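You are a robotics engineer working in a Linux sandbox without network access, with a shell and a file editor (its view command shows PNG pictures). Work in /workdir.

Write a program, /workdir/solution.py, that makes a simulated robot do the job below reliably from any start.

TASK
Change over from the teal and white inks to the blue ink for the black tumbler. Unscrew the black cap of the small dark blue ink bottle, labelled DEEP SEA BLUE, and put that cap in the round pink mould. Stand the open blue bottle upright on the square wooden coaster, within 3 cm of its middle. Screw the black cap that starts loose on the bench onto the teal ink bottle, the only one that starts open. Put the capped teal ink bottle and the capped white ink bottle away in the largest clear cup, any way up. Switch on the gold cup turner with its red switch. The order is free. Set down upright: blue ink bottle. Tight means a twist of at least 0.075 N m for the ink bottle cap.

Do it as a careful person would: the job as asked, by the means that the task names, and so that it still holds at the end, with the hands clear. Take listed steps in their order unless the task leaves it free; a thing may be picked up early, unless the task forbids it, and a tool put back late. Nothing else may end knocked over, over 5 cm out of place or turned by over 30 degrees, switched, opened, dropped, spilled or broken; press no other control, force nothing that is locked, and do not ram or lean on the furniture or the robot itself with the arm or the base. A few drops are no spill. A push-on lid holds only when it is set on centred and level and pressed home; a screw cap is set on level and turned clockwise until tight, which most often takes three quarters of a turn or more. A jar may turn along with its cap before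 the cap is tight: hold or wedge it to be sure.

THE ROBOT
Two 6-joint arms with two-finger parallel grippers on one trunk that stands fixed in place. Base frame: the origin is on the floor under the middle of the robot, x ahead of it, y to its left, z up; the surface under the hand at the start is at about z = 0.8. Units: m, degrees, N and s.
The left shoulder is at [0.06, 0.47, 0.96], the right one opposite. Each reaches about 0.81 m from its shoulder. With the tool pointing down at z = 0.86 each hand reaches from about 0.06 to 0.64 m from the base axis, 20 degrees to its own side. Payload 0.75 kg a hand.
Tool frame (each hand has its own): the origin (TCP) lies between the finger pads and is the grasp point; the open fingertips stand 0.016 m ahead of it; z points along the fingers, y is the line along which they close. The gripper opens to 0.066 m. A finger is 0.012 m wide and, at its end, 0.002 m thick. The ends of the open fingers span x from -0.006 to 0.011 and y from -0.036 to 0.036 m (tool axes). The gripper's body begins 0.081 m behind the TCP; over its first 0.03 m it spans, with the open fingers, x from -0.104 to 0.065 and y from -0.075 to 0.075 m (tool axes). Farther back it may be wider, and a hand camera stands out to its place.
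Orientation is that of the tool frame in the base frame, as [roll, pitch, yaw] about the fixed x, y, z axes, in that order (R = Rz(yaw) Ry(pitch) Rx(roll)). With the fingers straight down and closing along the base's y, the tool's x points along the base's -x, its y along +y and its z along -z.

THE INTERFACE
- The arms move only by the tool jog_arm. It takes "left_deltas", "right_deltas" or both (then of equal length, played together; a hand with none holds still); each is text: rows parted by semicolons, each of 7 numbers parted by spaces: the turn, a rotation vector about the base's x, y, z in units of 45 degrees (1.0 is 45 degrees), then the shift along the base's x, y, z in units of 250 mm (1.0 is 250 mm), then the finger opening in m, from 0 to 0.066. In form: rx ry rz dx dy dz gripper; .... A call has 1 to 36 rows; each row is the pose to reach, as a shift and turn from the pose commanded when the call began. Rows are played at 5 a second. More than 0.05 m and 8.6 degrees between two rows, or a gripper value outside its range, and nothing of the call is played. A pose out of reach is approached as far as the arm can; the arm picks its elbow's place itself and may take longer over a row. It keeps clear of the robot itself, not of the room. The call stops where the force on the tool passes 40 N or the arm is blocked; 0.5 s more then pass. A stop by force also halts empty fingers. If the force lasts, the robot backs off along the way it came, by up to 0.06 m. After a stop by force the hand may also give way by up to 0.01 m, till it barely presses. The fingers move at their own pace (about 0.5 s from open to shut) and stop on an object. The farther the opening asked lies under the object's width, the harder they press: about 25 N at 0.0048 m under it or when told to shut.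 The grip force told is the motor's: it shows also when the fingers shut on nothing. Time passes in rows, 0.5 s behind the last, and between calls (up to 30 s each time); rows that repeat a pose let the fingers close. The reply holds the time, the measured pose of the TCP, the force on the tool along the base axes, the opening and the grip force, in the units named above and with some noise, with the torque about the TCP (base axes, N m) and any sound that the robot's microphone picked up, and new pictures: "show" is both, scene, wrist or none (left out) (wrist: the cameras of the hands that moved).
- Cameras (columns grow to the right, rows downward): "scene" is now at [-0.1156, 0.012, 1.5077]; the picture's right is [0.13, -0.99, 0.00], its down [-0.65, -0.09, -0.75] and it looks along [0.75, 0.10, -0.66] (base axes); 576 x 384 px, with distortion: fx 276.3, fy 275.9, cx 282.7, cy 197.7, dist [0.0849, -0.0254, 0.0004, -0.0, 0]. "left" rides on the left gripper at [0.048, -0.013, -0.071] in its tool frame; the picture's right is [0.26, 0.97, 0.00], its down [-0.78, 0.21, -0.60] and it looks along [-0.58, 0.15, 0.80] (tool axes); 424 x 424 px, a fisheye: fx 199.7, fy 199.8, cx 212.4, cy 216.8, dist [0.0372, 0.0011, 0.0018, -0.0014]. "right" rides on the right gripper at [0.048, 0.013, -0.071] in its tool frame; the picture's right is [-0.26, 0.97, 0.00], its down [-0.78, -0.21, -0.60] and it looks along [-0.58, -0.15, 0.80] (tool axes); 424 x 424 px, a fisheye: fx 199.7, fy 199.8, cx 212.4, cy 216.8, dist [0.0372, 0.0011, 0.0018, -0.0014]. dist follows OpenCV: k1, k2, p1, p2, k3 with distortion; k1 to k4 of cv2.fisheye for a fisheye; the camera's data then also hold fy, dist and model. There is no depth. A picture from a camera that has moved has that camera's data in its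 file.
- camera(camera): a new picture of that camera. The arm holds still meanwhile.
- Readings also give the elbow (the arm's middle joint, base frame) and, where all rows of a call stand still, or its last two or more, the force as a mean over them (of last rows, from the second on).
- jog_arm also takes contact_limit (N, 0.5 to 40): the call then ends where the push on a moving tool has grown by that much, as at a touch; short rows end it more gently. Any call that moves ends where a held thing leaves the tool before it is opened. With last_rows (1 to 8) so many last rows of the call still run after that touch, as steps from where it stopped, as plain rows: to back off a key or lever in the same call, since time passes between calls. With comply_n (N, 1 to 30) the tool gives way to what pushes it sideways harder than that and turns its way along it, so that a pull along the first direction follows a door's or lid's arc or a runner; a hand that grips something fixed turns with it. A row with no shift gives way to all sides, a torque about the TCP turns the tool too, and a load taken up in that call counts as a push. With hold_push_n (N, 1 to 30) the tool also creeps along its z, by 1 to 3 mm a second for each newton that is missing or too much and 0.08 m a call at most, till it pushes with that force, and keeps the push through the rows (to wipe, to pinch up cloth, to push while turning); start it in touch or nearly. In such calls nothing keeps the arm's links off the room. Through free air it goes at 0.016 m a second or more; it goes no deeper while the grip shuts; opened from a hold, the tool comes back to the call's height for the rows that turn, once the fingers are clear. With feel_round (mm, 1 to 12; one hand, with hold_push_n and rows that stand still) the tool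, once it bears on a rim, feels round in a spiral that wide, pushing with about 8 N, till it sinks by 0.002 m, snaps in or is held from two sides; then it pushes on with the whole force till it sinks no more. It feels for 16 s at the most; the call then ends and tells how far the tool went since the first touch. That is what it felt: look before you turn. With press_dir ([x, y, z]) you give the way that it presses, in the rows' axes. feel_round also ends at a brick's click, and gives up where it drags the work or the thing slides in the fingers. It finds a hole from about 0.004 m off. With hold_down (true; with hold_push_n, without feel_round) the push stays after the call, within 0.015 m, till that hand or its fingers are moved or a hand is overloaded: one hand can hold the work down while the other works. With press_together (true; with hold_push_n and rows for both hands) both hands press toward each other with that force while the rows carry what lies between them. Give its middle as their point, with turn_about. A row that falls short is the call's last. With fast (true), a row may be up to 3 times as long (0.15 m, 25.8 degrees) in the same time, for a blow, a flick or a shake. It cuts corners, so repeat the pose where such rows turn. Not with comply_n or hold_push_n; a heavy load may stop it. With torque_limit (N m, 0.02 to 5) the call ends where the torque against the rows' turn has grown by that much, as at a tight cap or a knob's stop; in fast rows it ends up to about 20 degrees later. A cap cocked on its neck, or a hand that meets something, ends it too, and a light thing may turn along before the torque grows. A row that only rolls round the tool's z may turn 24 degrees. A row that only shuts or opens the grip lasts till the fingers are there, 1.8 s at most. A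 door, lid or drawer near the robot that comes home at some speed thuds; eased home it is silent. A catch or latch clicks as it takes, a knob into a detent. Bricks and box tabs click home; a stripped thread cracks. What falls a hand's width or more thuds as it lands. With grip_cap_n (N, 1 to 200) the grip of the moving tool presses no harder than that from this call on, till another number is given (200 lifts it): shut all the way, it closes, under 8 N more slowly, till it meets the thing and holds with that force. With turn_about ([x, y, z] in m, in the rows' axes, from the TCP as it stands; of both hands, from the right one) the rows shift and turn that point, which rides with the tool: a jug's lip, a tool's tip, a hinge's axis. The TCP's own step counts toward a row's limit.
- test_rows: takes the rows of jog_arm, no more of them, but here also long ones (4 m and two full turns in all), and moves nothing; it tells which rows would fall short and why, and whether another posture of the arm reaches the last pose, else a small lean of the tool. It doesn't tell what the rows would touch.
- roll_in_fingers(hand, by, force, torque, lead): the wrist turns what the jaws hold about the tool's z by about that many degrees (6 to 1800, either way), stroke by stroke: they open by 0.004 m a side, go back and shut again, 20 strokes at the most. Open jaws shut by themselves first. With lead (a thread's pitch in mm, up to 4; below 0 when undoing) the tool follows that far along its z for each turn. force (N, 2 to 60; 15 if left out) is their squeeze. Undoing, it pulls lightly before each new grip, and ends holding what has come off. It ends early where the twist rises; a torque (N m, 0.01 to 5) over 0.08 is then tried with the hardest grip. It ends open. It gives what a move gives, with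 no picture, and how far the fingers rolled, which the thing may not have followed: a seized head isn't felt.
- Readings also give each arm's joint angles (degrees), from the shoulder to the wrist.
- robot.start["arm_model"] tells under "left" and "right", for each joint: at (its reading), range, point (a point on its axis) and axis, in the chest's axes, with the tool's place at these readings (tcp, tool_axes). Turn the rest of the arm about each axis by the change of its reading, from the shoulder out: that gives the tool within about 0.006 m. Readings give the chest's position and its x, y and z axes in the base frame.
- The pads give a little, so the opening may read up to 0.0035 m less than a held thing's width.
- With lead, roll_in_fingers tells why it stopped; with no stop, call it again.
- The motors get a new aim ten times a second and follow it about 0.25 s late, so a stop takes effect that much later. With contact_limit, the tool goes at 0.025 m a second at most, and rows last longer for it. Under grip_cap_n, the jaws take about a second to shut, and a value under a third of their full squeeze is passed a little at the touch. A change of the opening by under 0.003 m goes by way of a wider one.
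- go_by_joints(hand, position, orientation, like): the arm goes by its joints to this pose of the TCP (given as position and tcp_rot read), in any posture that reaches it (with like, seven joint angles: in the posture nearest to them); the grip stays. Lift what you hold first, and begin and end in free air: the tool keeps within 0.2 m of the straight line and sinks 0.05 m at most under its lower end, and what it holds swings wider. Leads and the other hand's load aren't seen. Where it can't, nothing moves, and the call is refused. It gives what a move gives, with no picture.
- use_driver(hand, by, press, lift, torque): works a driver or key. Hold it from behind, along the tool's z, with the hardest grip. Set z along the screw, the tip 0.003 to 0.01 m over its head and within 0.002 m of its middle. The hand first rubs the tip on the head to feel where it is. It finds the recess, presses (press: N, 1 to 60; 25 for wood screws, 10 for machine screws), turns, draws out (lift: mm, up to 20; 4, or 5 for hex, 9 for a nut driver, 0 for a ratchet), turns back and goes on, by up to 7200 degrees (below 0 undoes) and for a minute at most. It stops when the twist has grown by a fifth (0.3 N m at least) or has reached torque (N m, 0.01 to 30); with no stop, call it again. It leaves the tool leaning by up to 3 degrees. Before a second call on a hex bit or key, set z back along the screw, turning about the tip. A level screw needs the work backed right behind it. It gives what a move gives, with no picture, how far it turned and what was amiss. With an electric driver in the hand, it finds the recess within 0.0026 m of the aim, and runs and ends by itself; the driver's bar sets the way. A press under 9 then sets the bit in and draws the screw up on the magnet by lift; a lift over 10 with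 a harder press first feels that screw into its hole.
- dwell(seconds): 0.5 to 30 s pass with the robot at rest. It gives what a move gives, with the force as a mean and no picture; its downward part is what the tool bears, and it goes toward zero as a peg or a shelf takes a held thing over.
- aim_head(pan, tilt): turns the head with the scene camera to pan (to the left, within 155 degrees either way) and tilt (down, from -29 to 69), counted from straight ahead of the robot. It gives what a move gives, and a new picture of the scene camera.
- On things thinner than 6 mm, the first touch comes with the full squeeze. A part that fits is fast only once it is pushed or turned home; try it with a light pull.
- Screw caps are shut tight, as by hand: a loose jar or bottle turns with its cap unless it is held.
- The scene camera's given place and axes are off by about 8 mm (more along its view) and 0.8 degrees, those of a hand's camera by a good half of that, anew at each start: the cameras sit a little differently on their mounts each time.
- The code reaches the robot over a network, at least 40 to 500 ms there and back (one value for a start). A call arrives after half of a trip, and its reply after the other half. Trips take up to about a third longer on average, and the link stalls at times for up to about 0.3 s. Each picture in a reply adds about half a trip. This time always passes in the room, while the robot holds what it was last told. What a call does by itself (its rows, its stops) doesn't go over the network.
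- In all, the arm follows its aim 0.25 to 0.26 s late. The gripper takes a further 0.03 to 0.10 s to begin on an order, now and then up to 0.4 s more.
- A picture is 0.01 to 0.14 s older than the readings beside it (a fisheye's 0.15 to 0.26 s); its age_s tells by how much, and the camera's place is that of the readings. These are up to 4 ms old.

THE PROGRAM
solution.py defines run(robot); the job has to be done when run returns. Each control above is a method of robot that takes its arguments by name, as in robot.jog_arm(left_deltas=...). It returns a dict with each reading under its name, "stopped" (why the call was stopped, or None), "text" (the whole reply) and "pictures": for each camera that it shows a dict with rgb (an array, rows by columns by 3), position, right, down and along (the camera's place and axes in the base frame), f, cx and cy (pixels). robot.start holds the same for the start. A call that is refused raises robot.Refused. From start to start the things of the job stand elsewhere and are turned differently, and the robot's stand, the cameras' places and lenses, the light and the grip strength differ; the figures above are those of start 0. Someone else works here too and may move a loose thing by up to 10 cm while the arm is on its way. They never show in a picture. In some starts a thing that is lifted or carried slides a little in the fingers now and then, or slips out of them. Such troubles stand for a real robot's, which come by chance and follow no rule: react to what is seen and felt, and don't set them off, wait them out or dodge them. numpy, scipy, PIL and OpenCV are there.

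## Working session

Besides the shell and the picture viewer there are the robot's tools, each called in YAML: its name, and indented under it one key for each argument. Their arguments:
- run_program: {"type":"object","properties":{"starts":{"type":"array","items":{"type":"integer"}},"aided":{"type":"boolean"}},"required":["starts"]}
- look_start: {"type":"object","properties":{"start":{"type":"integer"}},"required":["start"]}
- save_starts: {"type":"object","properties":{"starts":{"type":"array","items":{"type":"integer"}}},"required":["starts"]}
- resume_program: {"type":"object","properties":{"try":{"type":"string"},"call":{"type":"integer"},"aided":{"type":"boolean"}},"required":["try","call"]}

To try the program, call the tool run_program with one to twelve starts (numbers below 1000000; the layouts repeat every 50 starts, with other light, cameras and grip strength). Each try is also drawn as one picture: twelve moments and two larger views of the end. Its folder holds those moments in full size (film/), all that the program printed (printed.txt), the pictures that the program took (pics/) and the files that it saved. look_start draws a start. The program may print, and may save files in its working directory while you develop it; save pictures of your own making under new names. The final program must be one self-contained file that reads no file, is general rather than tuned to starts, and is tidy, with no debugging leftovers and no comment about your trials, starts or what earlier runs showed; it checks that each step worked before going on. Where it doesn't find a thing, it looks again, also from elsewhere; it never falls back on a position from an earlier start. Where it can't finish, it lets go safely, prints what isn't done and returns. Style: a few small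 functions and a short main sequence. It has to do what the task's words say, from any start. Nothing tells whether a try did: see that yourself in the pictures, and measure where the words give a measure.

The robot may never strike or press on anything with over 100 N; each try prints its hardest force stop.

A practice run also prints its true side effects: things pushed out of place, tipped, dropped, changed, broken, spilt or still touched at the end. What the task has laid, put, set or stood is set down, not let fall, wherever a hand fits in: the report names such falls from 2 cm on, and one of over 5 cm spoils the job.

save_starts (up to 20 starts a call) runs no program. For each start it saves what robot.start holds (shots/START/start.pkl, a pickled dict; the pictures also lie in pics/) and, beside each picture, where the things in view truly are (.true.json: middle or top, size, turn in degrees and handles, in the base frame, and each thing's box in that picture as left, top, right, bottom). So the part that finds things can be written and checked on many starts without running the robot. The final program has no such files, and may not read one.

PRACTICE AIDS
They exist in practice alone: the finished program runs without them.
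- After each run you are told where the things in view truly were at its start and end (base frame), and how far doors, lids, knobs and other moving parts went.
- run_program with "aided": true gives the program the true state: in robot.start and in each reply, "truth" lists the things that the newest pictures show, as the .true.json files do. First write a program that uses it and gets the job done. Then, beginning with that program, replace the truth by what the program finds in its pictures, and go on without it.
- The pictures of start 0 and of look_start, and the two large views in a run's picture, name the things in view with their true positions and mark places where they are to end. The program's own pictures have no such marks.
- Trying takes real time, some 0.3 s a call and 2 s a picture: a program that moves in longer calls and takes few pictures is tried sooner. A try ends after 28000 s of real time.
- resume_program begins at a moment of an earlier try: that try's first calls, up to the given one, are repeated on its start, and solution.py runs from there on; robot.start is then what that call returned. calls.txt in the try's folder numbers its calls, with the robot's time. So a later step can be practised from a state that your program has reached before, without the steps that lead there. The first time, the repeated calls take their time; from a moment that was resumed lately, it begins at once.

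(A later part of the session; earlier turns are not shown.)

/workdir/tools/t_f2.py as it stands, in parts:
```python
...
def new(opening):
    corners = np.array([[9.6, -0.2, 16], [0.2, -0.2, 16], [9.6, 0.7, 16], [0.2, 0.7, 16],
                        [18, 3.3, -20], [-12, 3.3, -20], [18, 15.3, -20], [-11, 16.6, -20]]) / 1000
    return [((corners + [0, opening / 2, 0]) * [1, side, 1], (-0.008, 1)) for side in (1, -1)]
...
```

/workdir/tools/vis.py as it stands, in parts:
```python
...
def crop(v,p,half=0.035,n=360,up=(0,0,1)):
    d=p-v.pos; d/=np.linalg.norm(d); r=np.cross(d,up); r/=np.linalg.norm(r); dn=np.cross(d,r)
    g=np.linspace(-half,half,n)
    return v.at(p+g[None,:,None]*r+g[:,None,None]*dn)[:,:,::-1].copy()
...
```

run_program:
  starts: [30,31,32,33,34,35,36,37,38,39]

```text
start 30: the program ran to its end; ended at 390 s after 253 calls; force stops 0; side effects: none; picture: runs/038_start30/film.png
truly, at the start (base frame, m): blue ink bottle middle [0.3, -0.05, 0.843], turned -90.0 degrees; coaster mould middle [0.249, -0.295, 0.807], turned 74.0 degrees; wooden coaster middle [0.394, -0.159, 0.806], turned -15.0 degrees; teal ink bottle middle [0.364, 0.218, 0.843], turned -119.0 degrees; large mixing cup middle [0.411, 0.354, 0.845], turned 71.0 degrees; white ink bottle middle [0.3, 0.3, 0.843], turned -90.0 degrees; turner switch middle [0.65, 0.304, 0.941], turned to -12.0 degrees (shut -12.0, open 12.0); ink bottle cap middle [0.3, 0.3, 0.873], turned -90.0 degrees; ink bottle cap middle [0.32, 0.18, 0.817], turned -90.0 degrees; ink bottle cap middle [0.596, -0.429, 0.873], turned -91.0 degrees; ink bottle cap middle [0.596, -0.379, 0.873], turned -69.0 degrees; mixing cup middle [0.515, 0.42, 0.833], turned -94.0 degrees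; ink bottle cap middle [0.597, -0.323, 0.873], turned -89.0 degrees; yellow ink bottle middle [0.596, -0.429, 0.843], turned -91.0 degrees
truly, at the end (base frame, m): blue ink bottle middle [0.388, -0.165, 0.855], turned -42.0 degrees; coaster mould middle [0.249, -0.295, 0.807], turned 74.0 degrees; wooden coaster middle [0.394, -0.159, 0.806], turned -15.0 degrees; teal ink bottle middle [0.425, 0.372, 0.847], turned -165.0 degrees; large mixing cup middle [0.419, 0.357, 0.845], turned 71.0 degrees; white ink bottle middle [0.414, 0.344, 0.847], turned -84.0 degrees; turner switch middle [0.65, 0.304, 0.941], turned to 12.0 degrees (shut -12.0, open 12.0); ink bottle cap middle [0.425, 0.372, 0.877], turned -63.0 degrees; ink bottle cap middle [0.414, 0.344, 0.877], turned -84.0 degrees; ink bottle cap middle [0.241, -0.298, 0.821], turned 172.0 degrees; mixing cup middle [0.515, 0.42, 0.833], turned -94.0 degrees; mixing cup middle [0.525, 0.505, 0.833], turned -108.0 degrees; ink bottle cap middle [0.596, -0.429, 0.873], turned -91.0 degrees; ink bottle cap middle [0.596, -0.379, 0.873], turned -69.0 degrees; ink bottle cap middle [0.597, -0.323, 0.873], turned -89.0 degrees; yellow ink bottle middle [0.596, -0.429, 0.843], turned -91.0 degrees
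truly, parts that move: turner switch turns from -12 (shut) to 12 (open) degrees: -12 at the start, -12 to 12 on the way, 12 at the end; drive socket turns from 0 (shut) to 360 (open) degrees: 0 at the start, 0 to 79.1 on the way, 79.1 at the end

start 31: the program ran to its end; ended at 427 s after 275 calls; force stops 0; side effects: none; picture: runs/038_start31/film.png
truly, at the start (base frame, m): blue ink bottle middle [0.3, -0.05, 0.843], turned -90.0 degrees; coaster mould middle [0.32, -0.256, 0.807], turned -162.0 degrees; wooden coaster middle [0.428, -0.094, 0.806], turned -83.0 degrees; teal ink bottle middle [0.4, 0.166, 0.843], turned -94.0 degrees; large mixing cup middle [0.363, 0.383, 0.845], turned 63.0 degrees; white ink bottle middle [0.3, 0.3, 0.843], turned -90.0 degrees; turner switch middle [0.65, 0.304, 0.941], turned to -12.0 degrees (shut -12.0, open 12.0); ink bottle cap middle [0.3, 0.3, 0.873], turned -90.0 degrees; ink bottle cap middle [0.32, 0.18, 0.817], turned -90.0 degrees; ink bottle cap middle [0.596, -0.429, 0.873], turned -91.0 degrees; ink bottle cap middle [0.596, -0.379, 0.873], turned -69.0 degrees; mixing cup middle [0.515, 0.42, 0.833], turned -94.0 degrees; ink bottle cap middle [0.597, -0.323, 0.873], turned -89.0 degrees; yellow ink bottle middle [0.596, -0.429, 0.843], turned -91.0 degrees
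truly, at the end (base frame, m): blue ink bottle middle [0.427, -0.096, 0.855], turned -15.0 degrees; coaster mould middle [0.321, -0.255, 0.807], turned -162.0 degrees; wooden coaster middle [0.428, -0.094, 0.806], turned -83.0 degrees; teal ink bottle middle [0.374, 0.398, 0.847], turned -135.0 degrees; large mixing cup middle [0.368, 0.385, 0.845], turned 60.0 degrees; white ink bottle middle [0.365, 0.371, 0.847], turned -78.0 degrees; turner switch middle [0.65, 0.304, 0.941], turned to 12.0 degrees (shut -12.0, open 12.0); ink bottle cap middle [0.374, 0.398, 0.877], turned -28.0 degrees; ink bottle cap middle [0.365, 0.371, 0.877], turned -78.0 degrees; mixing cup middle [0.515, 0.42, 0.833], turned -94.0 degrees; mixing cup middle [0.525, 0.505, 0.833], turned -108.0 degrees; ink bottle cap middle [0.309, -0.257, 0.821], turned 172.0 degrees; ink bottle cap middle [0.596, -0.429, 0.873], turned -91.0 degrees; ink bottle cap middle [0.596, -0.379, 0.873], turned -69.0 degrees; ink bottle cap middle [0.597, -0.323, 0.873], turned -89.0 degrees; yellow ink bottle middle [0.596, -0.429, 0.843], turned -91.0 degrees
truly, parts that move: turner switch turns from -12 (shut) to 12 (open) degrees: -12 at the start, -12 to 12 on the way, 12 at the end; drive socket turns from 0 (shut) to 360 (open) degrees: 0 at the start, 0 to 80 on the way, 80 at the end; kitchen scale tare button slides from 0 (shut) to 2 (open) mm: -0 at the start, -0 to -0 on the way, -0 at the end

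start 32: the program ran to its end; ended at 432 s after 258 calls; force stops 0; side effects: none; picture: runs/038_start32/film.png
truly, at the start (base frame, m): blue ink bottle middle [0.3, -0.05, 0.843], turned -90.0 degrees; coaster mould middle [0.347, -0.334, 0.807], turned 18.0 degrees; wooden coaster middle [0.398, -0.119, 0.806], turned 10.0 degrees; teal ink bottle middle [0.287, 0.083, 0.843], turned 179.0 degrees; large mixing cup middle [0.388, 0.403, 0.845], turned -95.0 degrees; white ink bottle middle [0.3, 0.3, 0.843], turned -90.0 degrees; turner switch middle [0.65, 0.304, 0.941], turned to -12.0 degrees (shut -12.0, open 12.0); ink bottle cap middle [0.3, 0.3, 0.873], turned -90.0 degrees; ink bottle cap middle [0.32, 0.18, 0.817], turned -90.0 degrees; ink bottle cap middle [0.596, -0.429, 0.873], turned -91.0 degrees; mixing cup middle [0.515, 0.42, 0.833], turned -94.0 degrees; ink bottle cap middle [0.596, -0.379, 0.873], turned -69.0 degrees; ink bottle cap middle [0.597, -0.323, 0.873], turned -89.0 degrees; drive socket middle [0.65, 0.253, 0.896], turned to 0.0 degrees (shut 0.0, open 360.0); yellow ink bottle middle [0.596, -0.429, 0.843], turned -91.0 degrees
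truly, at the end (base frame, m): blue ink bottle middle [0.395, -0.123, 0.855], turned -40.0 degrees; coaster mould middle [0.347, -0.333, 0.807], turned 18.0 degrees; wooden coaster middle [0.398, -0.119, 0.806], turned 10.0 degrees; teal ink bottle middle [0.4, 0.419, 0.847], turned 156.0 degrees; large mixing cup middle [0.394, 0.404, 0.845], turned -98.0 degrees; white ink bottle middle [0.39, 0.389, 0.847], turned -69.0 degrees; turner switch middle [0.65, 0.304, 0.941], turned to 12.0 degrees (shut -12.0, open 12.0); ink bottle cap middle [0.4, 0.419, 0.877], turned -26.0 degrees; ink bottle cap middle [0.39, 0.389, 0.877], turned -69.0 degrees; ink bottle cap middle [0.343, -0.335, 0.821], turned 162.0 degrees; mixing cup middle [0.515, 0.42, 0.833], turned -94.0 degrees; mixing cup middle [0.525, 0.505, 0.833], turned -108.0 degrees; ink bottle cap middle [0.596, -0.429, 0.873], turned -91.0 degrees; ink bottle cap middle [0.596, -0.379, 0.873], turned -69.0 degrees; ink bottle cap middle [0.597, -0.323, 0.873], turned -89.0 degrees; yellow ink bottle middle [0.596, -0.429, 0.843], turned -91.0 degrees
truly, parts that move: turner switch turns from -12 (shut) to 12 (open) degrees: -12 at the start, -12 to 12 on the way, 12 at the end; drive socket turns from 0 (shut) to 360 (open) degrees: 0 at the start, 0 to 83.2 on the way, 83.2 at the end; kitchen scale tare button slides from 0 (shut) to 2 (open) mm: -0 at the start, -0 to -0 on the way, -0 at the end

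start 33: the program ran to its end; ended at 441 s after 282 calls; force stops 0; side effects: none; picture: runs/038_start33/film.png
truly, at the start (base frame, m): blue ink bottle middle [0.3, -0.1, 0.843], turned -90.0 degrees; coaster mould middle [0.267, -0.252, 0.807], turned -75.0 degrees; wooden coaster middle [0.425, -0.241, 0.806], turned 63.0 degrees; teal ink bottle middle [0.365, -0.055, 0.843], turned 103.0 degrees; large mixing cup middle [0.409, 0.255, 0.845], turned 120.0 degrees; white ink bottle middle [0.3, 0.25, 0.843], turned -90.0 degrees; ink bottle cap middle [0.3, 0.25, 0.873], turned -90.0 degrees; ink bottle cap middle [0.32, 0.13, 0.817], turned -90.0 degrees; ink bottle cap middle [0.3, -0.1, 0.873], turned -90.0 degrees; ink bottle cap middle [0.596, -0.479, 0.873], turned -91.0 degrees; ink bottle cap middle [0.596, -0.429, 0.873], turned -69.0 degrees; ink bottle cap middle [0.597, -0.373, 0.873], turned -89.0 degrees; yellow ink bottle middle [0.596, -0.479, 0.843], turned -91.0 degrees; orange ink bottle middle [0.596, -0.429, 0.843], turned -69.0 degrees
truly, at the end (base frame, m): blue ink bottle middle [0.416, -0.244, 0.855], turned -65.0 degrees; coaster mould middle [0.267, -0.252, 0.807], turned -75.0 degrees; wooden coaster middle [0.425, -0.241, 0.806], turned 63.0 degrees; teal ink bottle middle [0.424, 0.263, 0.847], turned 82.0 degrees; large mixing cup middle [0.415, 0.25, 0.845], turned 121.0 degrees; white ink bottle middle [0.408, 0.236, 0.847], turned -77.0 degrees; turner switch middle [0.65, 0.254, 0.941], turned to 12.0 degrees (shut -12.0, open 12.0); ink bottle cap middle [0.424, 0.263, 0.877], turned -122.0 degrees; ink bottle cap middle [0.408, 0.236, 0.877], turned -77.0 degrees; mixing cup middle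 [0.525, 0.455, 0.833], turned -108.0 degrees; mixing cup middle [0.515, 0.37, 0.833], turned -94.0 degrees; ink bottle cap middle [0.259, -0.25, 0.821], turned 174.0 degrees; ink bottle cap middle [0.596, -0.479, 0.873], turned -91.0 degrees; ink bottle cap middle [0.596, -0.429, 0.873], turned -69.0 degrees; sponge middle [0.52, 0.61, 0.816]; ink bottle cap middle [0.597, -0.373, 0.873], turned -89.0 degrees
truly, parts that move: turner switch turns from -12 (shut) to 12 (open) degrees: -12 at the start, -12 to 12 on the way, 12 at the end; drive socket turns from 0 (shut) to 360 (open) degrees: 0 at the start, 0 to 79.4 on the way, 79.4 at the end

start 34: the program ran to its end; ended at 397 s after 247 calls; force stops 0; side effects: none; picture: runs/038_start34/film.png
truly, at the start (base frame, m): blue ink bottle middle [0.3, -0.05, 0.843], turned -90.0 degrees; coaster mould middle [0.249, -0.285, 0.807], turned 20.0 degrees; wooden coaster middle [0.427, -0.233, 0.806], turned -72.0 degrees; teal ink bottle middle [0.295, 0.092, 0.843], turned 156.0 degrees; large mixing cup middle [0.384, 0.353, 0.845], turned -154.0 degrees; white ink bottle middle [0.3, 0.3, 0.843], turned -90.0 degrees; turner switch middle [0.65, 0.304, 0.941], turned to -12.0 degrees (shut -12.0, open 12.0); ink bottle cap middle [0.3, 0.3, 0.873], turned -90.0 degrees; ink bottle cap middle [0.32, 0.18, 0.817], turned -90.0 degrees; ink bottle cap middle [0.596, -0.429, 0.873], turned -91.0 degrees; mixing cup middle [0.515, 0.42, 0.833], turned -94.0 degrees; ink bottle cap middle [0.596, -0.379, 0.873], turned -69.0 degrees; ink bottle cap middle [0.597, -0.323, 0.873], turned -89.0 degrees; yellow ink bottle middle [0.596, -0.429, 0.843], turned -91.0 degrees; drive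 socket middle [0.65, 0.253, 0.896], turned to 0.0 degrees (shut 0.0, open 360.0)
truly, at the end (base frame, m): blue ink bottle middle [0.429, -0.229, 0.855], turned -25.0 degrees; coaster mould middle [0.249, -0.285, 0.807], turned 20.0 degrees; wooden coaster middle [0.427, -0.233, 0.806], turned -72.0 degrees; teal ink bottle middle [0.397, 0.367, 0.847], turned 122.0 degrees; large mixing cup middle [0.39, 0.353, 0.845], turned -158.0 degrees; white ink bottle middle [0.385, 0.339, 0.847], turned -79.0 degrees; turner switch middle [0.65, 0.304, 0.941], turned to 12.0 degrees (shut -12.0, open 12.0); ink bottle cap middle [0.397, 0.367, 0.877], turned -34.0 degrees; ink bottle cap middle [0.385, 0.339, 0.877], turned -79.0 degrees; ink bottle cap middle [0.237, -0.287, 0.821], turned -176.0 degrees; mixing cup middle [0.515, 0.42, 0.833], turned -94.0 degrees; mixing cup middle [0.525, 0.505, 0.833], turned -108.0 degrees; ink bottle cap middle [0.596, -0.429, 0.873], turned -91.0 degrees; ink bottle cap middle [0.596, -0.379, 0.873], turned -69.0 degrees; ink bottle cap middle [0.597, -0.323, 0.873], turned -89.0 degrees; yellow ink bottle middle [0.596, -0.429, 0.843], turned -91.0 degrees
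truly, parts that move: turner switch turns from -12 (shut) to 12 (open) degrees: -12 at the start, -12 to 12 on the way, 12 at the end; drive socket turns from 0 (shut) to 360 (open) degrees: 0 at the start, 0 to 82.4 on the way, 82.4 at the end; kitchen scale tare button slides from 0 (shut) to 2 (open) mm: -0 at the start, -0 to -0 on the way, -0 at the end

start 35: the program ran to its end; ended at 465 s after 284 calls; force stops 0; side effects: none; picture: runs/038_start35/film.png
truly, at the start (base frame, m): blue ink bottle middle [0.35, -0.15, 0.843], turned -90.0 degrees; coaster mould middle [0.308, -0.363, 0.807], turned -87.0 degrees; wooden coaster middle [0.481, -0.367, 0.806], turned 106.0 degrees; teal ink bottle middle [0.328, -0.006, 0.843], turned 141.0 degrees; large mixing cup middle [0.462, 0.116, 0.845], turned 57.0 degrees; white ink bottle middle [0.35, 0.2, 0.843], turned -90.0 degrees; ink bottle cap middle [0.35, 0.2, 0.873], turned -90.0 degrees; ink bottle cap middle [0.37, 0.08, 0.817], turned -90.0 degrees; ink bottle cap middle [0.35, -0.15, 0.873], turned -90.0 degrees
truly, at the end (base frame, m): blue ink bottle middle [0.473, -0.364, 0.855], turned -61.0 degrees; coaster mould middle [0.309, -0.363, 0.807], turned -87.0 degrees; wooden coaster middle [0.481, -0.367, 0.806], turned 106.0 degrees; teal ink bottle middle [0.482, 0.122, 0.847], turned 90.0 degrees; large mixing cup middle [0.469, 0.115, 0.845], turned 49.0 degrees; white ink bottle middle [0.46, 0.102, 0.847], turned -97.0 degrees; turner switch middle [0.7, 0.204, 0.941], turned to 12.0 degrees (shut -12.0, open 12.0); ink bottle cap middle [0.303, -0.361, 0.821], turned -179.0 degrees; mixing cup middle [0.575, 0.405, 0.833], turned -108.0 degrees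; sponge middle [0.57, 0.56, 0.816]; mixing cup middle [0.565, 0.32, 0.833], turned -94.0 degrees; ink bottle cap middle [0.646, -0.479, 0.873], turned -69.0 degrees; used cup middle [0.55, 0.675, 0.833], turned -110.0 degrees; ink bottle cap middle [0.647, -0.423, 0.873], turned -89.0 degrees; ink bottle cap middle [0.646, -0.529, 0.873], turned -91.0 degrees
truly, parts that move: turner switch turns from -12 (shut) to 12 (open) degrees: -12 at the start, -12 to 12 on the way, 12 at the end; drive socket turns from 0 (shut) to 360 (open) degrees: 0 at the start, 0 to 85.7 on the way, 85.7 at the end

start 36: the program ran to its end; ended at 514 s after 314 calls; force stops 0; side effects: none; picture: runs/038_start36/film.png
truly, at the start (base frame, m): blue ink bottle middle [0.3, -0.05, 0.843], turned -90.0 degrees; coaster mould middle [0.325, -0.298, 0.807], turned 75.0 degrees; wooden coaster middle [0.412, -0.123, 0.806], turned -26.0 degrees; teal ink bottle middle [0.372, 0.142, 0.843], turned -121.0 degrees; large mixing cup middle [0.359, 0.378, 0.845], turned 100.0 degrees; white ink bottle middle [0.3, 0.3, 0.843], turned -90.0 degrees; turner switch middle [0.65, 0.304, 0.941], turned to -12.0 degrees (shut -12.0, open 12.0); ink bottle cap middle [0.3, 0.3, 0.873], turned -90.0 degrees; ink bottle cap middle [0.32, 0.18, 0.817], turned -90.0 degrees; ink bottle cap middle [0.596, -0.429, 0.873], turned -91.0 degrees; ink bottle cap middle [0.596, -0.379, 0.873], turned -69.0 degrees; mixing cup middle [0.515, 0.42, 0.833], turned -94.0 degrees; ink bottle cap middle [0.597, -0.323, 0.873], turned -89.0 degrees; yellow ink bottle middle [0.596, -0.429, 0.843], turned -91.0 degrees
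truly, at the end (base frame, m): blue ink bottle middle [0.403, -0.128, 0.855], turned -46.0 degrees; coaster mould middle [0.325, -0.298, 0.807], turned 75.0 degrees; wooden coaster middle [0.412, -0.123, 0.806], turned -26.0 degrees; teal ink bottle middle [0.373, 0.395, 0.847], turned -149.0 degrees; large mixing cup middle [0.366, 0.381, 0.845], turned 98.0 degrees; white ink bottle middle [0.36, 0.366, 0.847], turned -74.0 degrees; turner switch middle [0.65, 0.304, 0.941], turned to 12.0 degrees (shut -12.0, open 12.0); ink bottle cap middle [0.373, 0.395, 0.877], turned 6.0 degrees; ink bottle cap middle [0.36, 0.366, 0.877], turned -74.0 degrees; ink bottle cap middle [0.319, -0.3, 0.821], turned 174.0 degrees; mixing cup middle [0.515, 0.42, 0.833], turned -94.0 degrees; mixing cup middle [0.525, 0.505, 0.833], turned -108.0 degrees; ink bottle cap middle [0.596, -0.429, 0.873], turned -91.0 degrees; ink bottle cap middle [0.596, -0.379, 0.873], turned -69.0 degrees; ink bottle cap middle [0.597, -0.323, 0.873], turned -89.0 degrees; yellow ink bottle middle [0.596, -0.429, 0.843], turned -91.0 degrees
truly, parts that move: turner switch turns from -12 (shut) to 12 (open) degrees: -12 at the start, -12 to 12 on the way, 12 at the end; drive socket turns from 0 (shut) to 360 (open) degrees: 0 at the start, 0 to 84.4 on the way, 84.4 at the end; kitchen scale tare button slides from 0 (shut) to 2 (open) mm: -0 at the start, -0 to -0 on the way, -0 at the end
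put_cap_on_teal: the thread did not take

start 37: the program ran to its end; ended at 403 s after 251 calls; force stops 0; side effects: none; picture: runs/038_start37/film.png
truly, at the start (base frame, m): blue ink bottle middle [0.3, -0.05, 0.843], turned -90.0 degrees; coaster mould middle [0.245, -0.304, 0.807], turned 170.0 degrees; wooden coaster middle [0.434, -0.166, 0.806], turned -65.0 degrees; teal ink bottle middle [0.433, 0.064, 0.843], turned 179.0 degrees; large mixing cup middle [0.439, 0.166, 0.845], turned 64.0 degrees; white ink bottle middle [0.3, 0.3, 0.843], turned -90.0 degrees; turner switch middle [0.65, 0.304, 0.941], turned to -12.0 degrees (shut -12.0, open 12.0); ink bottle cap middle [0.3, 0.3, 0.873], turned -90.0 degrees; ink bottle cap middle [0.32, 0.18, 0.817], turned -90.0 degrees; ink bottle cap middle [0.3, -0.05, 0.873], turned -90.0 degrees; ink bottle cap middle [0.596, -0.429, 0.873], turned -91.0 degrees; ink bottle cap middle [0.596, -0.379, 0.873], turned -69.0 degrees; ink bottle cap middle [0.597, -0.323, 0.873], turned -89.0 degrees; yellow ink bottle middle [0.596, -0.429, 0.843], turned -91.0 degrees
truly, at the end (base frame, m): blue ink bottle middle [0.427, -0.168, 0.855], turned -49.0 degrees; coaster mould middle [0.245, -0.304, 0.807], turned 170.0 degrees; wooden coaster middle [0.434, -0.166, 0.806], turned -65.0 degrees; teal ink bottle middle [0.454, 0.175, 0.847], turned 153.0 degrees; large mixing cup middle [0.444, 0.166, 0.845], turned 65.0 degrees; white ink bottle middle [0.436, 0.153, 0.847], turned -95.0 degrees; turner switch middle [0.65, 0.304, 0.941], turned to 12.0 degrees (shut -12.0, open 12.0); ink bottle cap middle [0.235, -0.301, 0.821], turned 160.0 degrees; mixing cup middle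 [0.515, 0.42, 0.833], turned -94.0 degrees; mixing cup middle [0.525, 0.505, 0.833], turned -108.0 degrees; ink bottle cap middle [0.596, -0.429, 0.873], turned -91.0 degrees; ink bottle cap middle [0.596, -0.379, 0.873], turned -69.0 degrees; ink bottle cap middle [0.454, 0.175, 0.877], turned -125.0 degrees; ink bottle cap middle [0.597, -0.323, 0.873], turned -89.0 degrees; yellow ink bottle middle [0.596, -0.429, 0.843], turned -91.0 degrees; sponge middle [0.52, 0.66, 0.816]
truly, parts that move: turner switch turns from -12 (shut) to 12 (open) degrees: -12 at the start, -12 to 12 on the way, 12 at the end; drive socket turns from 0 (shut) to 360 (open) degrees: 0 at the start, 0 to 82.3 on the way, 82.3 at the end; kitchen scale tare button slides from 0 (shut) to 2 (open) mm: -0 at the start, -0 to -0 on the way, -0 at the end

start 38: the program ran to its end; ended at 463 s after 263 calls; force stops 0; side effects: none; picture: runs/038_start38/film.png
truly, at the start (base frame, m): blue ink bottle middle [0.3, -0.1, 0.843], turned -90.0 degrees; coaster mould middle [0.248, -0.378, 0.807], turned -76.0 degrees; wooden coaster middle [0.427, -0.322, 0.806], turned 102.0 degrees; teal ink bottle middle [0.395, 0.096, 0.843], turned -158.0 degrees; large mixing cup middle [0.431, 0.216, 0.845], turned 50.0 degrees; white ink bottle middle [0.3, 0.25, 0.843], turned -90.0 degrees; turner switch middle [0.65, 0.254, 0.941], turned to -12.0 degrees (shut -12.0, open 12.0); ink bottle cap middle [0.3, 0.25, 0.873], turned -90.0 degrees; ink bottle cap middle [0.32, 0.13, 0.817], turned -90.0 degrees; ink bottle cap middle [0.3, -0.1, 0.873], turned -90.0 degrees; ink bottle cap middle [0.596, -0.479, 0.873], turned -91.0 degrees; ink bottle cap middle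 [0.596, -0.429, 0.873], turned -69.0 degrees; ink bottle cap middle [0.597, -0.373, 0.873], turned -89.0 degrees; yellow ink bottle middle [0.596, -0.479, 0.843], turned -91.0 degrees; orange ink bottle middle [0.596, -0.429, 0.843], turned -69.0 degrees
truly, at the end (base frame, m): blue ink bottle middle [0.427, -0.323, 0.855], turned -39.0 degrees; coaster mould middle [0.248, -0.378, 0.807], turned -76.0 degrees; wooden coaster middle [0.427, -0.322, 0.806], turned 102.0 degrees; teal ink bottle middle [0.445, 0.232, 0.847], turned 157.0 degrees; large mixing cup middle [0.436, 0.22, 0.845], turned 58.0 degrees; white ink bottle middle [0.429, 0.206, 0.847], turned -77.0 degrees; turner switch middle [0.65, 0.254, 0.941], turned to 12.0 degrees (shut -12.0, open 12.0); ink bottle cap middle [0.243, -0.379, 0.821], turned 167.0 degrees; mixing cup middle [0.525, 0.455, 0.833], turned -108.0 degrees; ink bottle cap middle [0.445, 0.232, 0.877], turned -41.0 degrees; mixing cup middle [0.515, 0.37, 0.833], turned -94.0 degrees; ink bottle cap middle [0.429, 0.206, 0.877], turned -77.0 degrees; ink bottle cap middle [0.596, -0.479, 0.873], turned -91.0 degrees; ink bottle cap middle [0.596, -0.429, 0.873], turned -69.0 degrees; sponge middle [0.52, 0.61, 0.816]; ink bottle cap middle [0.597, -0.373, 0.873], turned -89.0 degrees
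truly, parts that move: turner switch turns from -12 (shut) to 12 (open) degrees: -12 at the start, -12 to 12 on the way, 12 at the end; drive socket turns from 0 (shut) to 360 (open) degrees: 0 at the start, 0 to 84.7 on the way, 84.7 at the end

start 39: the program ran to its end; ended at 536 s after 265 calls; force stops 0; side effects: none; picture: runs/038_start39/film.png
truly, at the start (base frame, m): blue ink bottle middle [0.3, -0.2, 0.843], turned -90.0 degrees; coaster mould middle [0.272, -0.448, 0.807], turned 148.0 degrees; wooden coaster middle [0.424, -0.286, 0.806], turned -52.0 degrees; teal ink bottle middle [0.364, -0.027, 0.843], turned 159.0 degrees; large mixing cup middle [0.434, 0.084, 0.845], turned -74.0 degrees; white ink bottle middle [0.3, 0.15, 0.843], turned -90.0 degrees; turner switch middle [0.65, 0.154, 0.941], turned to -12.0 degrees (shut -12.0, open 12.0); ink bottle cap middle [0.3, 0.15, 0.873], turned -90.0 degrees; ink bottle cap middle [0.3, -0.2, 0.873], turned -90.0 degrees; ink bottle cap middle [0.32, 0.03, 0.817], turned -90.0 degrees; mixing cup middle [0.515, 0.27, 0.833], turned -94.0 degrees
truly, at the end (base frame, m): blue ink bottle middle [0.431, -0.283, 0.855], turned -38.0 degrees; coaster mould middle [0.276, -0.443, 0.807], turned 148.0 degrees; wooden coaster middle [0.425, -0.286, 0.806], turned -52.0 degrees; teal ink bottle middle [0.451, 0.091, 0.847], turned 110.0 degrees; large mixing cup middle [0.437, 0.082, 0.845], turned -74.0 degrees; white ink bottle middle [0.427, 0.071, 0.847], turned -83.0 degrees; turner switch middle [0.651, 0.154, 0.941], turned to 12.0 degrees (shut -12.0, open 12.0); ink bottle cap middle [0.277, -0.445, 0.821], turned 165.0 degrees; sponge middle [0.52,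 0.51, 0.816]; used cup middle [0.5, 0.625, 0.833], turned -110.0 degrees; mixing cup middle [0.525, 0.355, 0.833], turned -108.0 degrees; ink bottle cap middle [0.597, -0.473, 0.873], turned -89.0 degrees; ink bottle cap middle [0.595, -0.529, 0.873], turned -69.0 degrees; ink bottle cap middle [0.596, -0.579, 0.873], turned -91.0 degrees; mixing cup middle [0.515, 0.27, 0.833], turned -94.0 degrees; red ink bottle middle [0.597, -0.473, 0.843], turned -89.0 degrees
truly, parts that move: turner switch turns from -12 (shut) to 12 (open) degrees: -12 at the start, -12 to 12 on the way, 12 at the end; drive socket turns from 0 (shut) to 360 (open) degrees: 0 at the start, 0 to 96.1 on the way, 96.1 at the end
```

View /workdir/runs/038_start35/film.png

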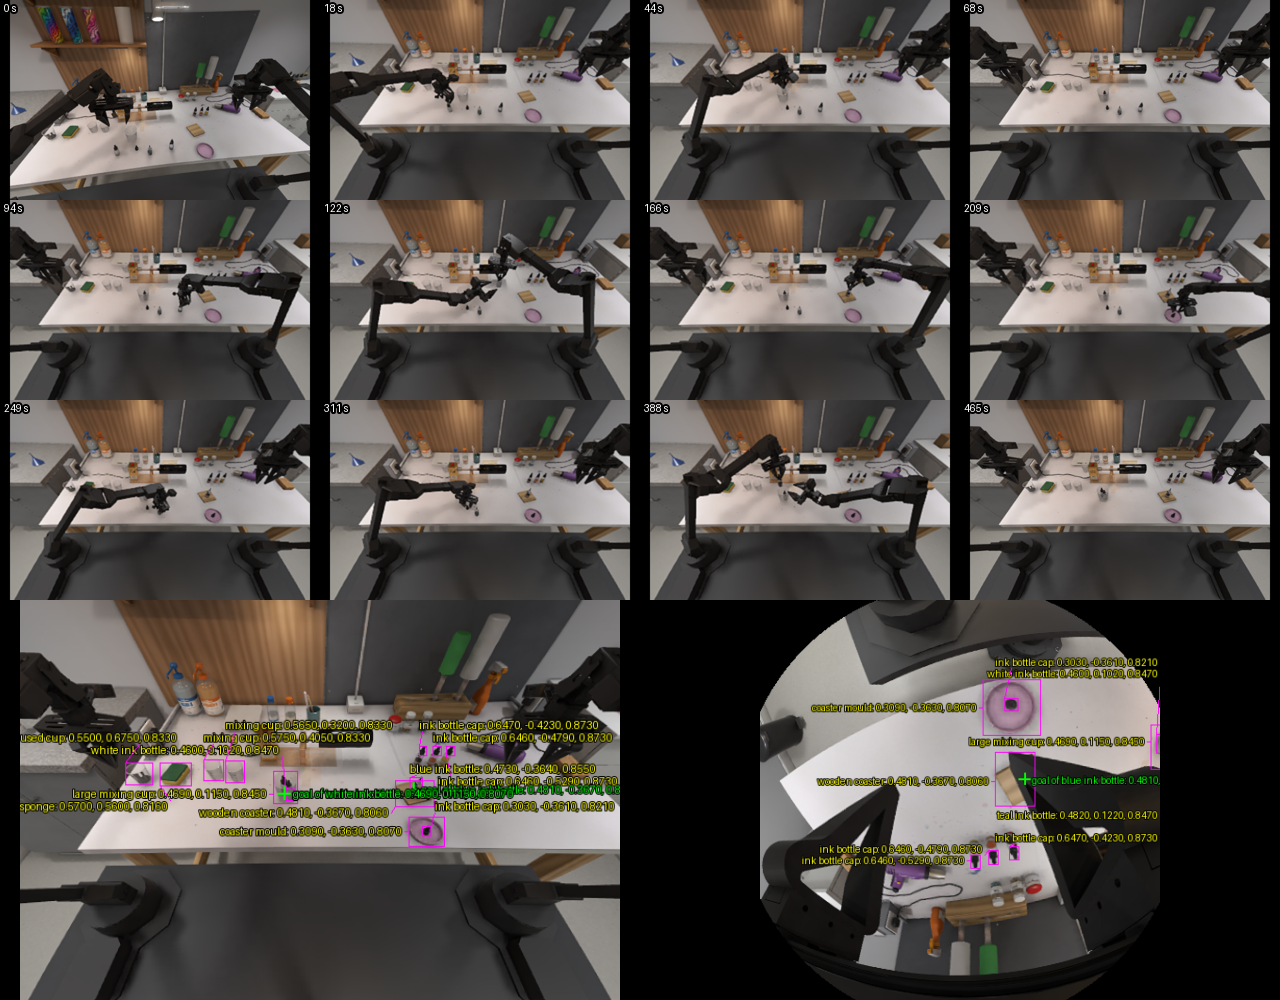

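View /workdir/runs/038_start39/film.png

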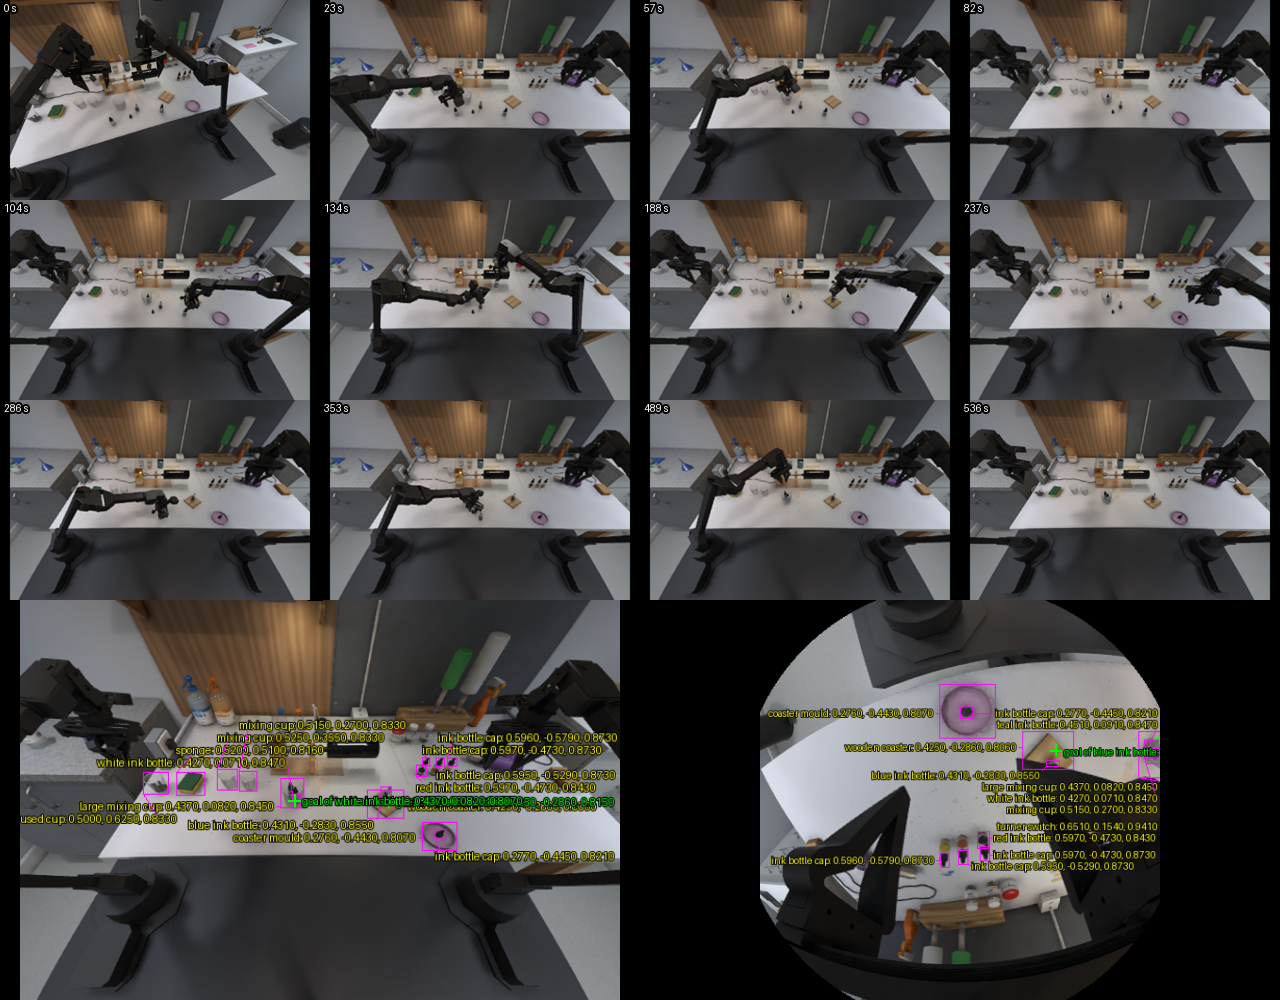

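```bash
cd /workdir; ls runs/038_start35 runs/038_start35/film; for s in 30 31 32 33 34 35 36 37 38 39; do echo "== $s: $(cat runs/038_start$s/printed.txt | tr '\n' '|')"; done; head -c 1500 runs/038_start36/calls.txt
```

```text
runs/038_start35:
calls.txt
film
film.png
pics
printed.txt
solution.py

runs/038_start35/film:
00_0s.png
01_18s.png
02_44s.png
03_68s.png
04_94s.png
05_122s.png
06_166s.png
07_209s.png
08_249s.png
09_311s.png
10_388s.png
11_465s.png
== 30: 
== 31: 
== 32: 
== 33: 
== 34: 
== 35: 
== 36: put_cap_on_teal: the thread did not take|
== 37: 
== 38: 
== 39: 
1 1.5 s go_by_joints
2 2.8 s aim_head
3 3.7 s camera
4 4.0 s camera
5 5.3 s aim_head
6 8.2 s jog_arm
7 10.9 s jog_arm
8 13.0 s jog_arm
9 13.1 s camera
10 15.0 s jog_arm
11 16.7 s jog_arm
12 16.9 s camera
13 18.9 s jog_arm
14 19.0 s camera
15 21.2 s jog_arm
16 23.1 s jog_arm
17 23.2 s camera
18 25.4 s jog_arm
19 25.6 s camera
20 27.3 s jog_arm
21 27.5 s camera
22 29.2 s jog_arm
23 29.4 s camera
24 31.1 s jog_arm
25 33.4 s jog_arm
26 35.5 s jog_arm
27 37.2 s jog_arm
28 37.3 s camera
29 39.7 s jog_arm
30 39.9 s camera
31 42.1 s jog_arm
32 42.2 s camera
33 44.5 s jog_arm
34 44.6 s camera
35 46.9 s jog_arm
36 49.3 s jog_arm
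37 51.0 s jog_arm
38 52.7 s jog_arm
39 55.0 s jog_arm
40 56.7 s jog_arm
41 58.3 s jog_arm
42 58.5 s camera
43 58.8 s camera
44 60.8 s jog_arm
45 62.5 s jog_arm
46 64.5 s go_by_joints
47 65.7 s aim_head
48 68.9 s jog_arm
49 73.2 s jog_arm
50 75.2 s jog_arm
51 76.7 s jog_arm
52 76.9 s camera
53 79.0 s jog_arm
54 79.2 s camera
55 81.0 s jog_arm
56 83.0 s jog_arm
57 83.2 s camera
58 85.4 s jog_arm
59 85.5 s camera
60 87.3 s jog_arm
61 87.4 s camera
62 89.2 s jog_arm
63 89.4 s camera
64 91.2 s jog_arm
65 91.3 s camera
66 93.1 s jog_arm
67 93.2 s camera
68 95.0 s jog_arm
69 97.7 s jog_arm
70 100.2 s jog_arm
71 101.9 s jog_arm
72 102.9 s jog_arm
73 104.6 s jog_arm
74 108.3 s go_by_joints
75 110.2 s jog_arm
76 110.3 s camera
77 111.9 s jog_arm
78 112.1 s camera
79 114.0 s jog_arm
80 114.2 s camera
81 115.8 s jog_arm
82 115.9 s camera
83 118.3 s jog_arm
```

```bash
cd /workdir; ls runs/038_start35/pics | tail -30; tail -32 runs/038_start35/calls.txt
```

```text
254_left.json
254_left.png
262_left.json
262_left.png
265_left.json
265_left.png
268_left.json
268_left.png
270_left.json
270_left.png
284_left.json
284_left.png
286_left.json
286_left.png
288_left.json
288_left.png
290_left.json
290_left.png
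299_left.json
299_left.png
300_left.json
300_left.png
304_scene.json
304_scene.png
310_left.json
310_left.png
314_left.json
314_left.png
317_left.json
317_left.png
253 406.6 s camera
254 408.8 s jog_arm
255 411.3 s jog_arm
256 412.9 s jog_arm
257 415.0 s jog_arm
258 417.3 s jog_arm
259 419.0 s jog_arm
260 420.7 s jog_arm
261 420.8 s camera
262 421.1 s camera
263 423.4 s jog_arm
264 425.1 s jog_arm
265 427.1 s go_by_joints
266 428.2 s aim_head
267 431.3 s jog_arm
268 434.4 s jog_arm
269 439.2 s jog_arm
270 440.8 s jog_arm
271 443.5 s jog_arm
272 443.7 s camera
273 445.7 s jog_arm
274 447.6 s jog_arm
275 449.2 s jog_arm
276 449.4 s camera
277 451.4 s jog_arm
278 451.5 s camera
279 453.5 s jog_arm
280 455.4 s jog_arm
281 457.7 s jog_arm
282 459.9 s jog_arm
283 462.3 s jog_arm
284 465.4 s go_by_joints
```

```bash
cd /workdir; cat > tools/endcup.py <<'E'
import sys, glob, os
from PIL import Image, ImageDraw
run = sys.argv[1]
tiles = []
for d in sorted(glob.glob(f'/workdir/runs/{run}_start*')):
    pics = sorted(glob.glob(d + '/pics/*.png'))
    k = max(i for i, p in enumerate(pics) if 'scene' in p)
    a = Image.open(pics[k - 1]).convert('RGB').crop((112, 100, 312, 300)).resize((300, 300), Image.LANCZOS)
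    ImageDraw.Draw(a).text((3, 3), d.split('_')[-1], fill=(255, 255, 0))
    tiles.append(a)
W = 5
im = Image.new('RGB', (300 * W, 300 * ((len(tiles) + W - 1) // W)))
for i, t in enumerate(tiles):
    im.paste(t, (300 * (i % W), 300 * (i // W)))
im.save(f'/workdir/view/endcup_{run}.png')
E
python3 tools/endcup.py 038
```

```text
(no output)
```

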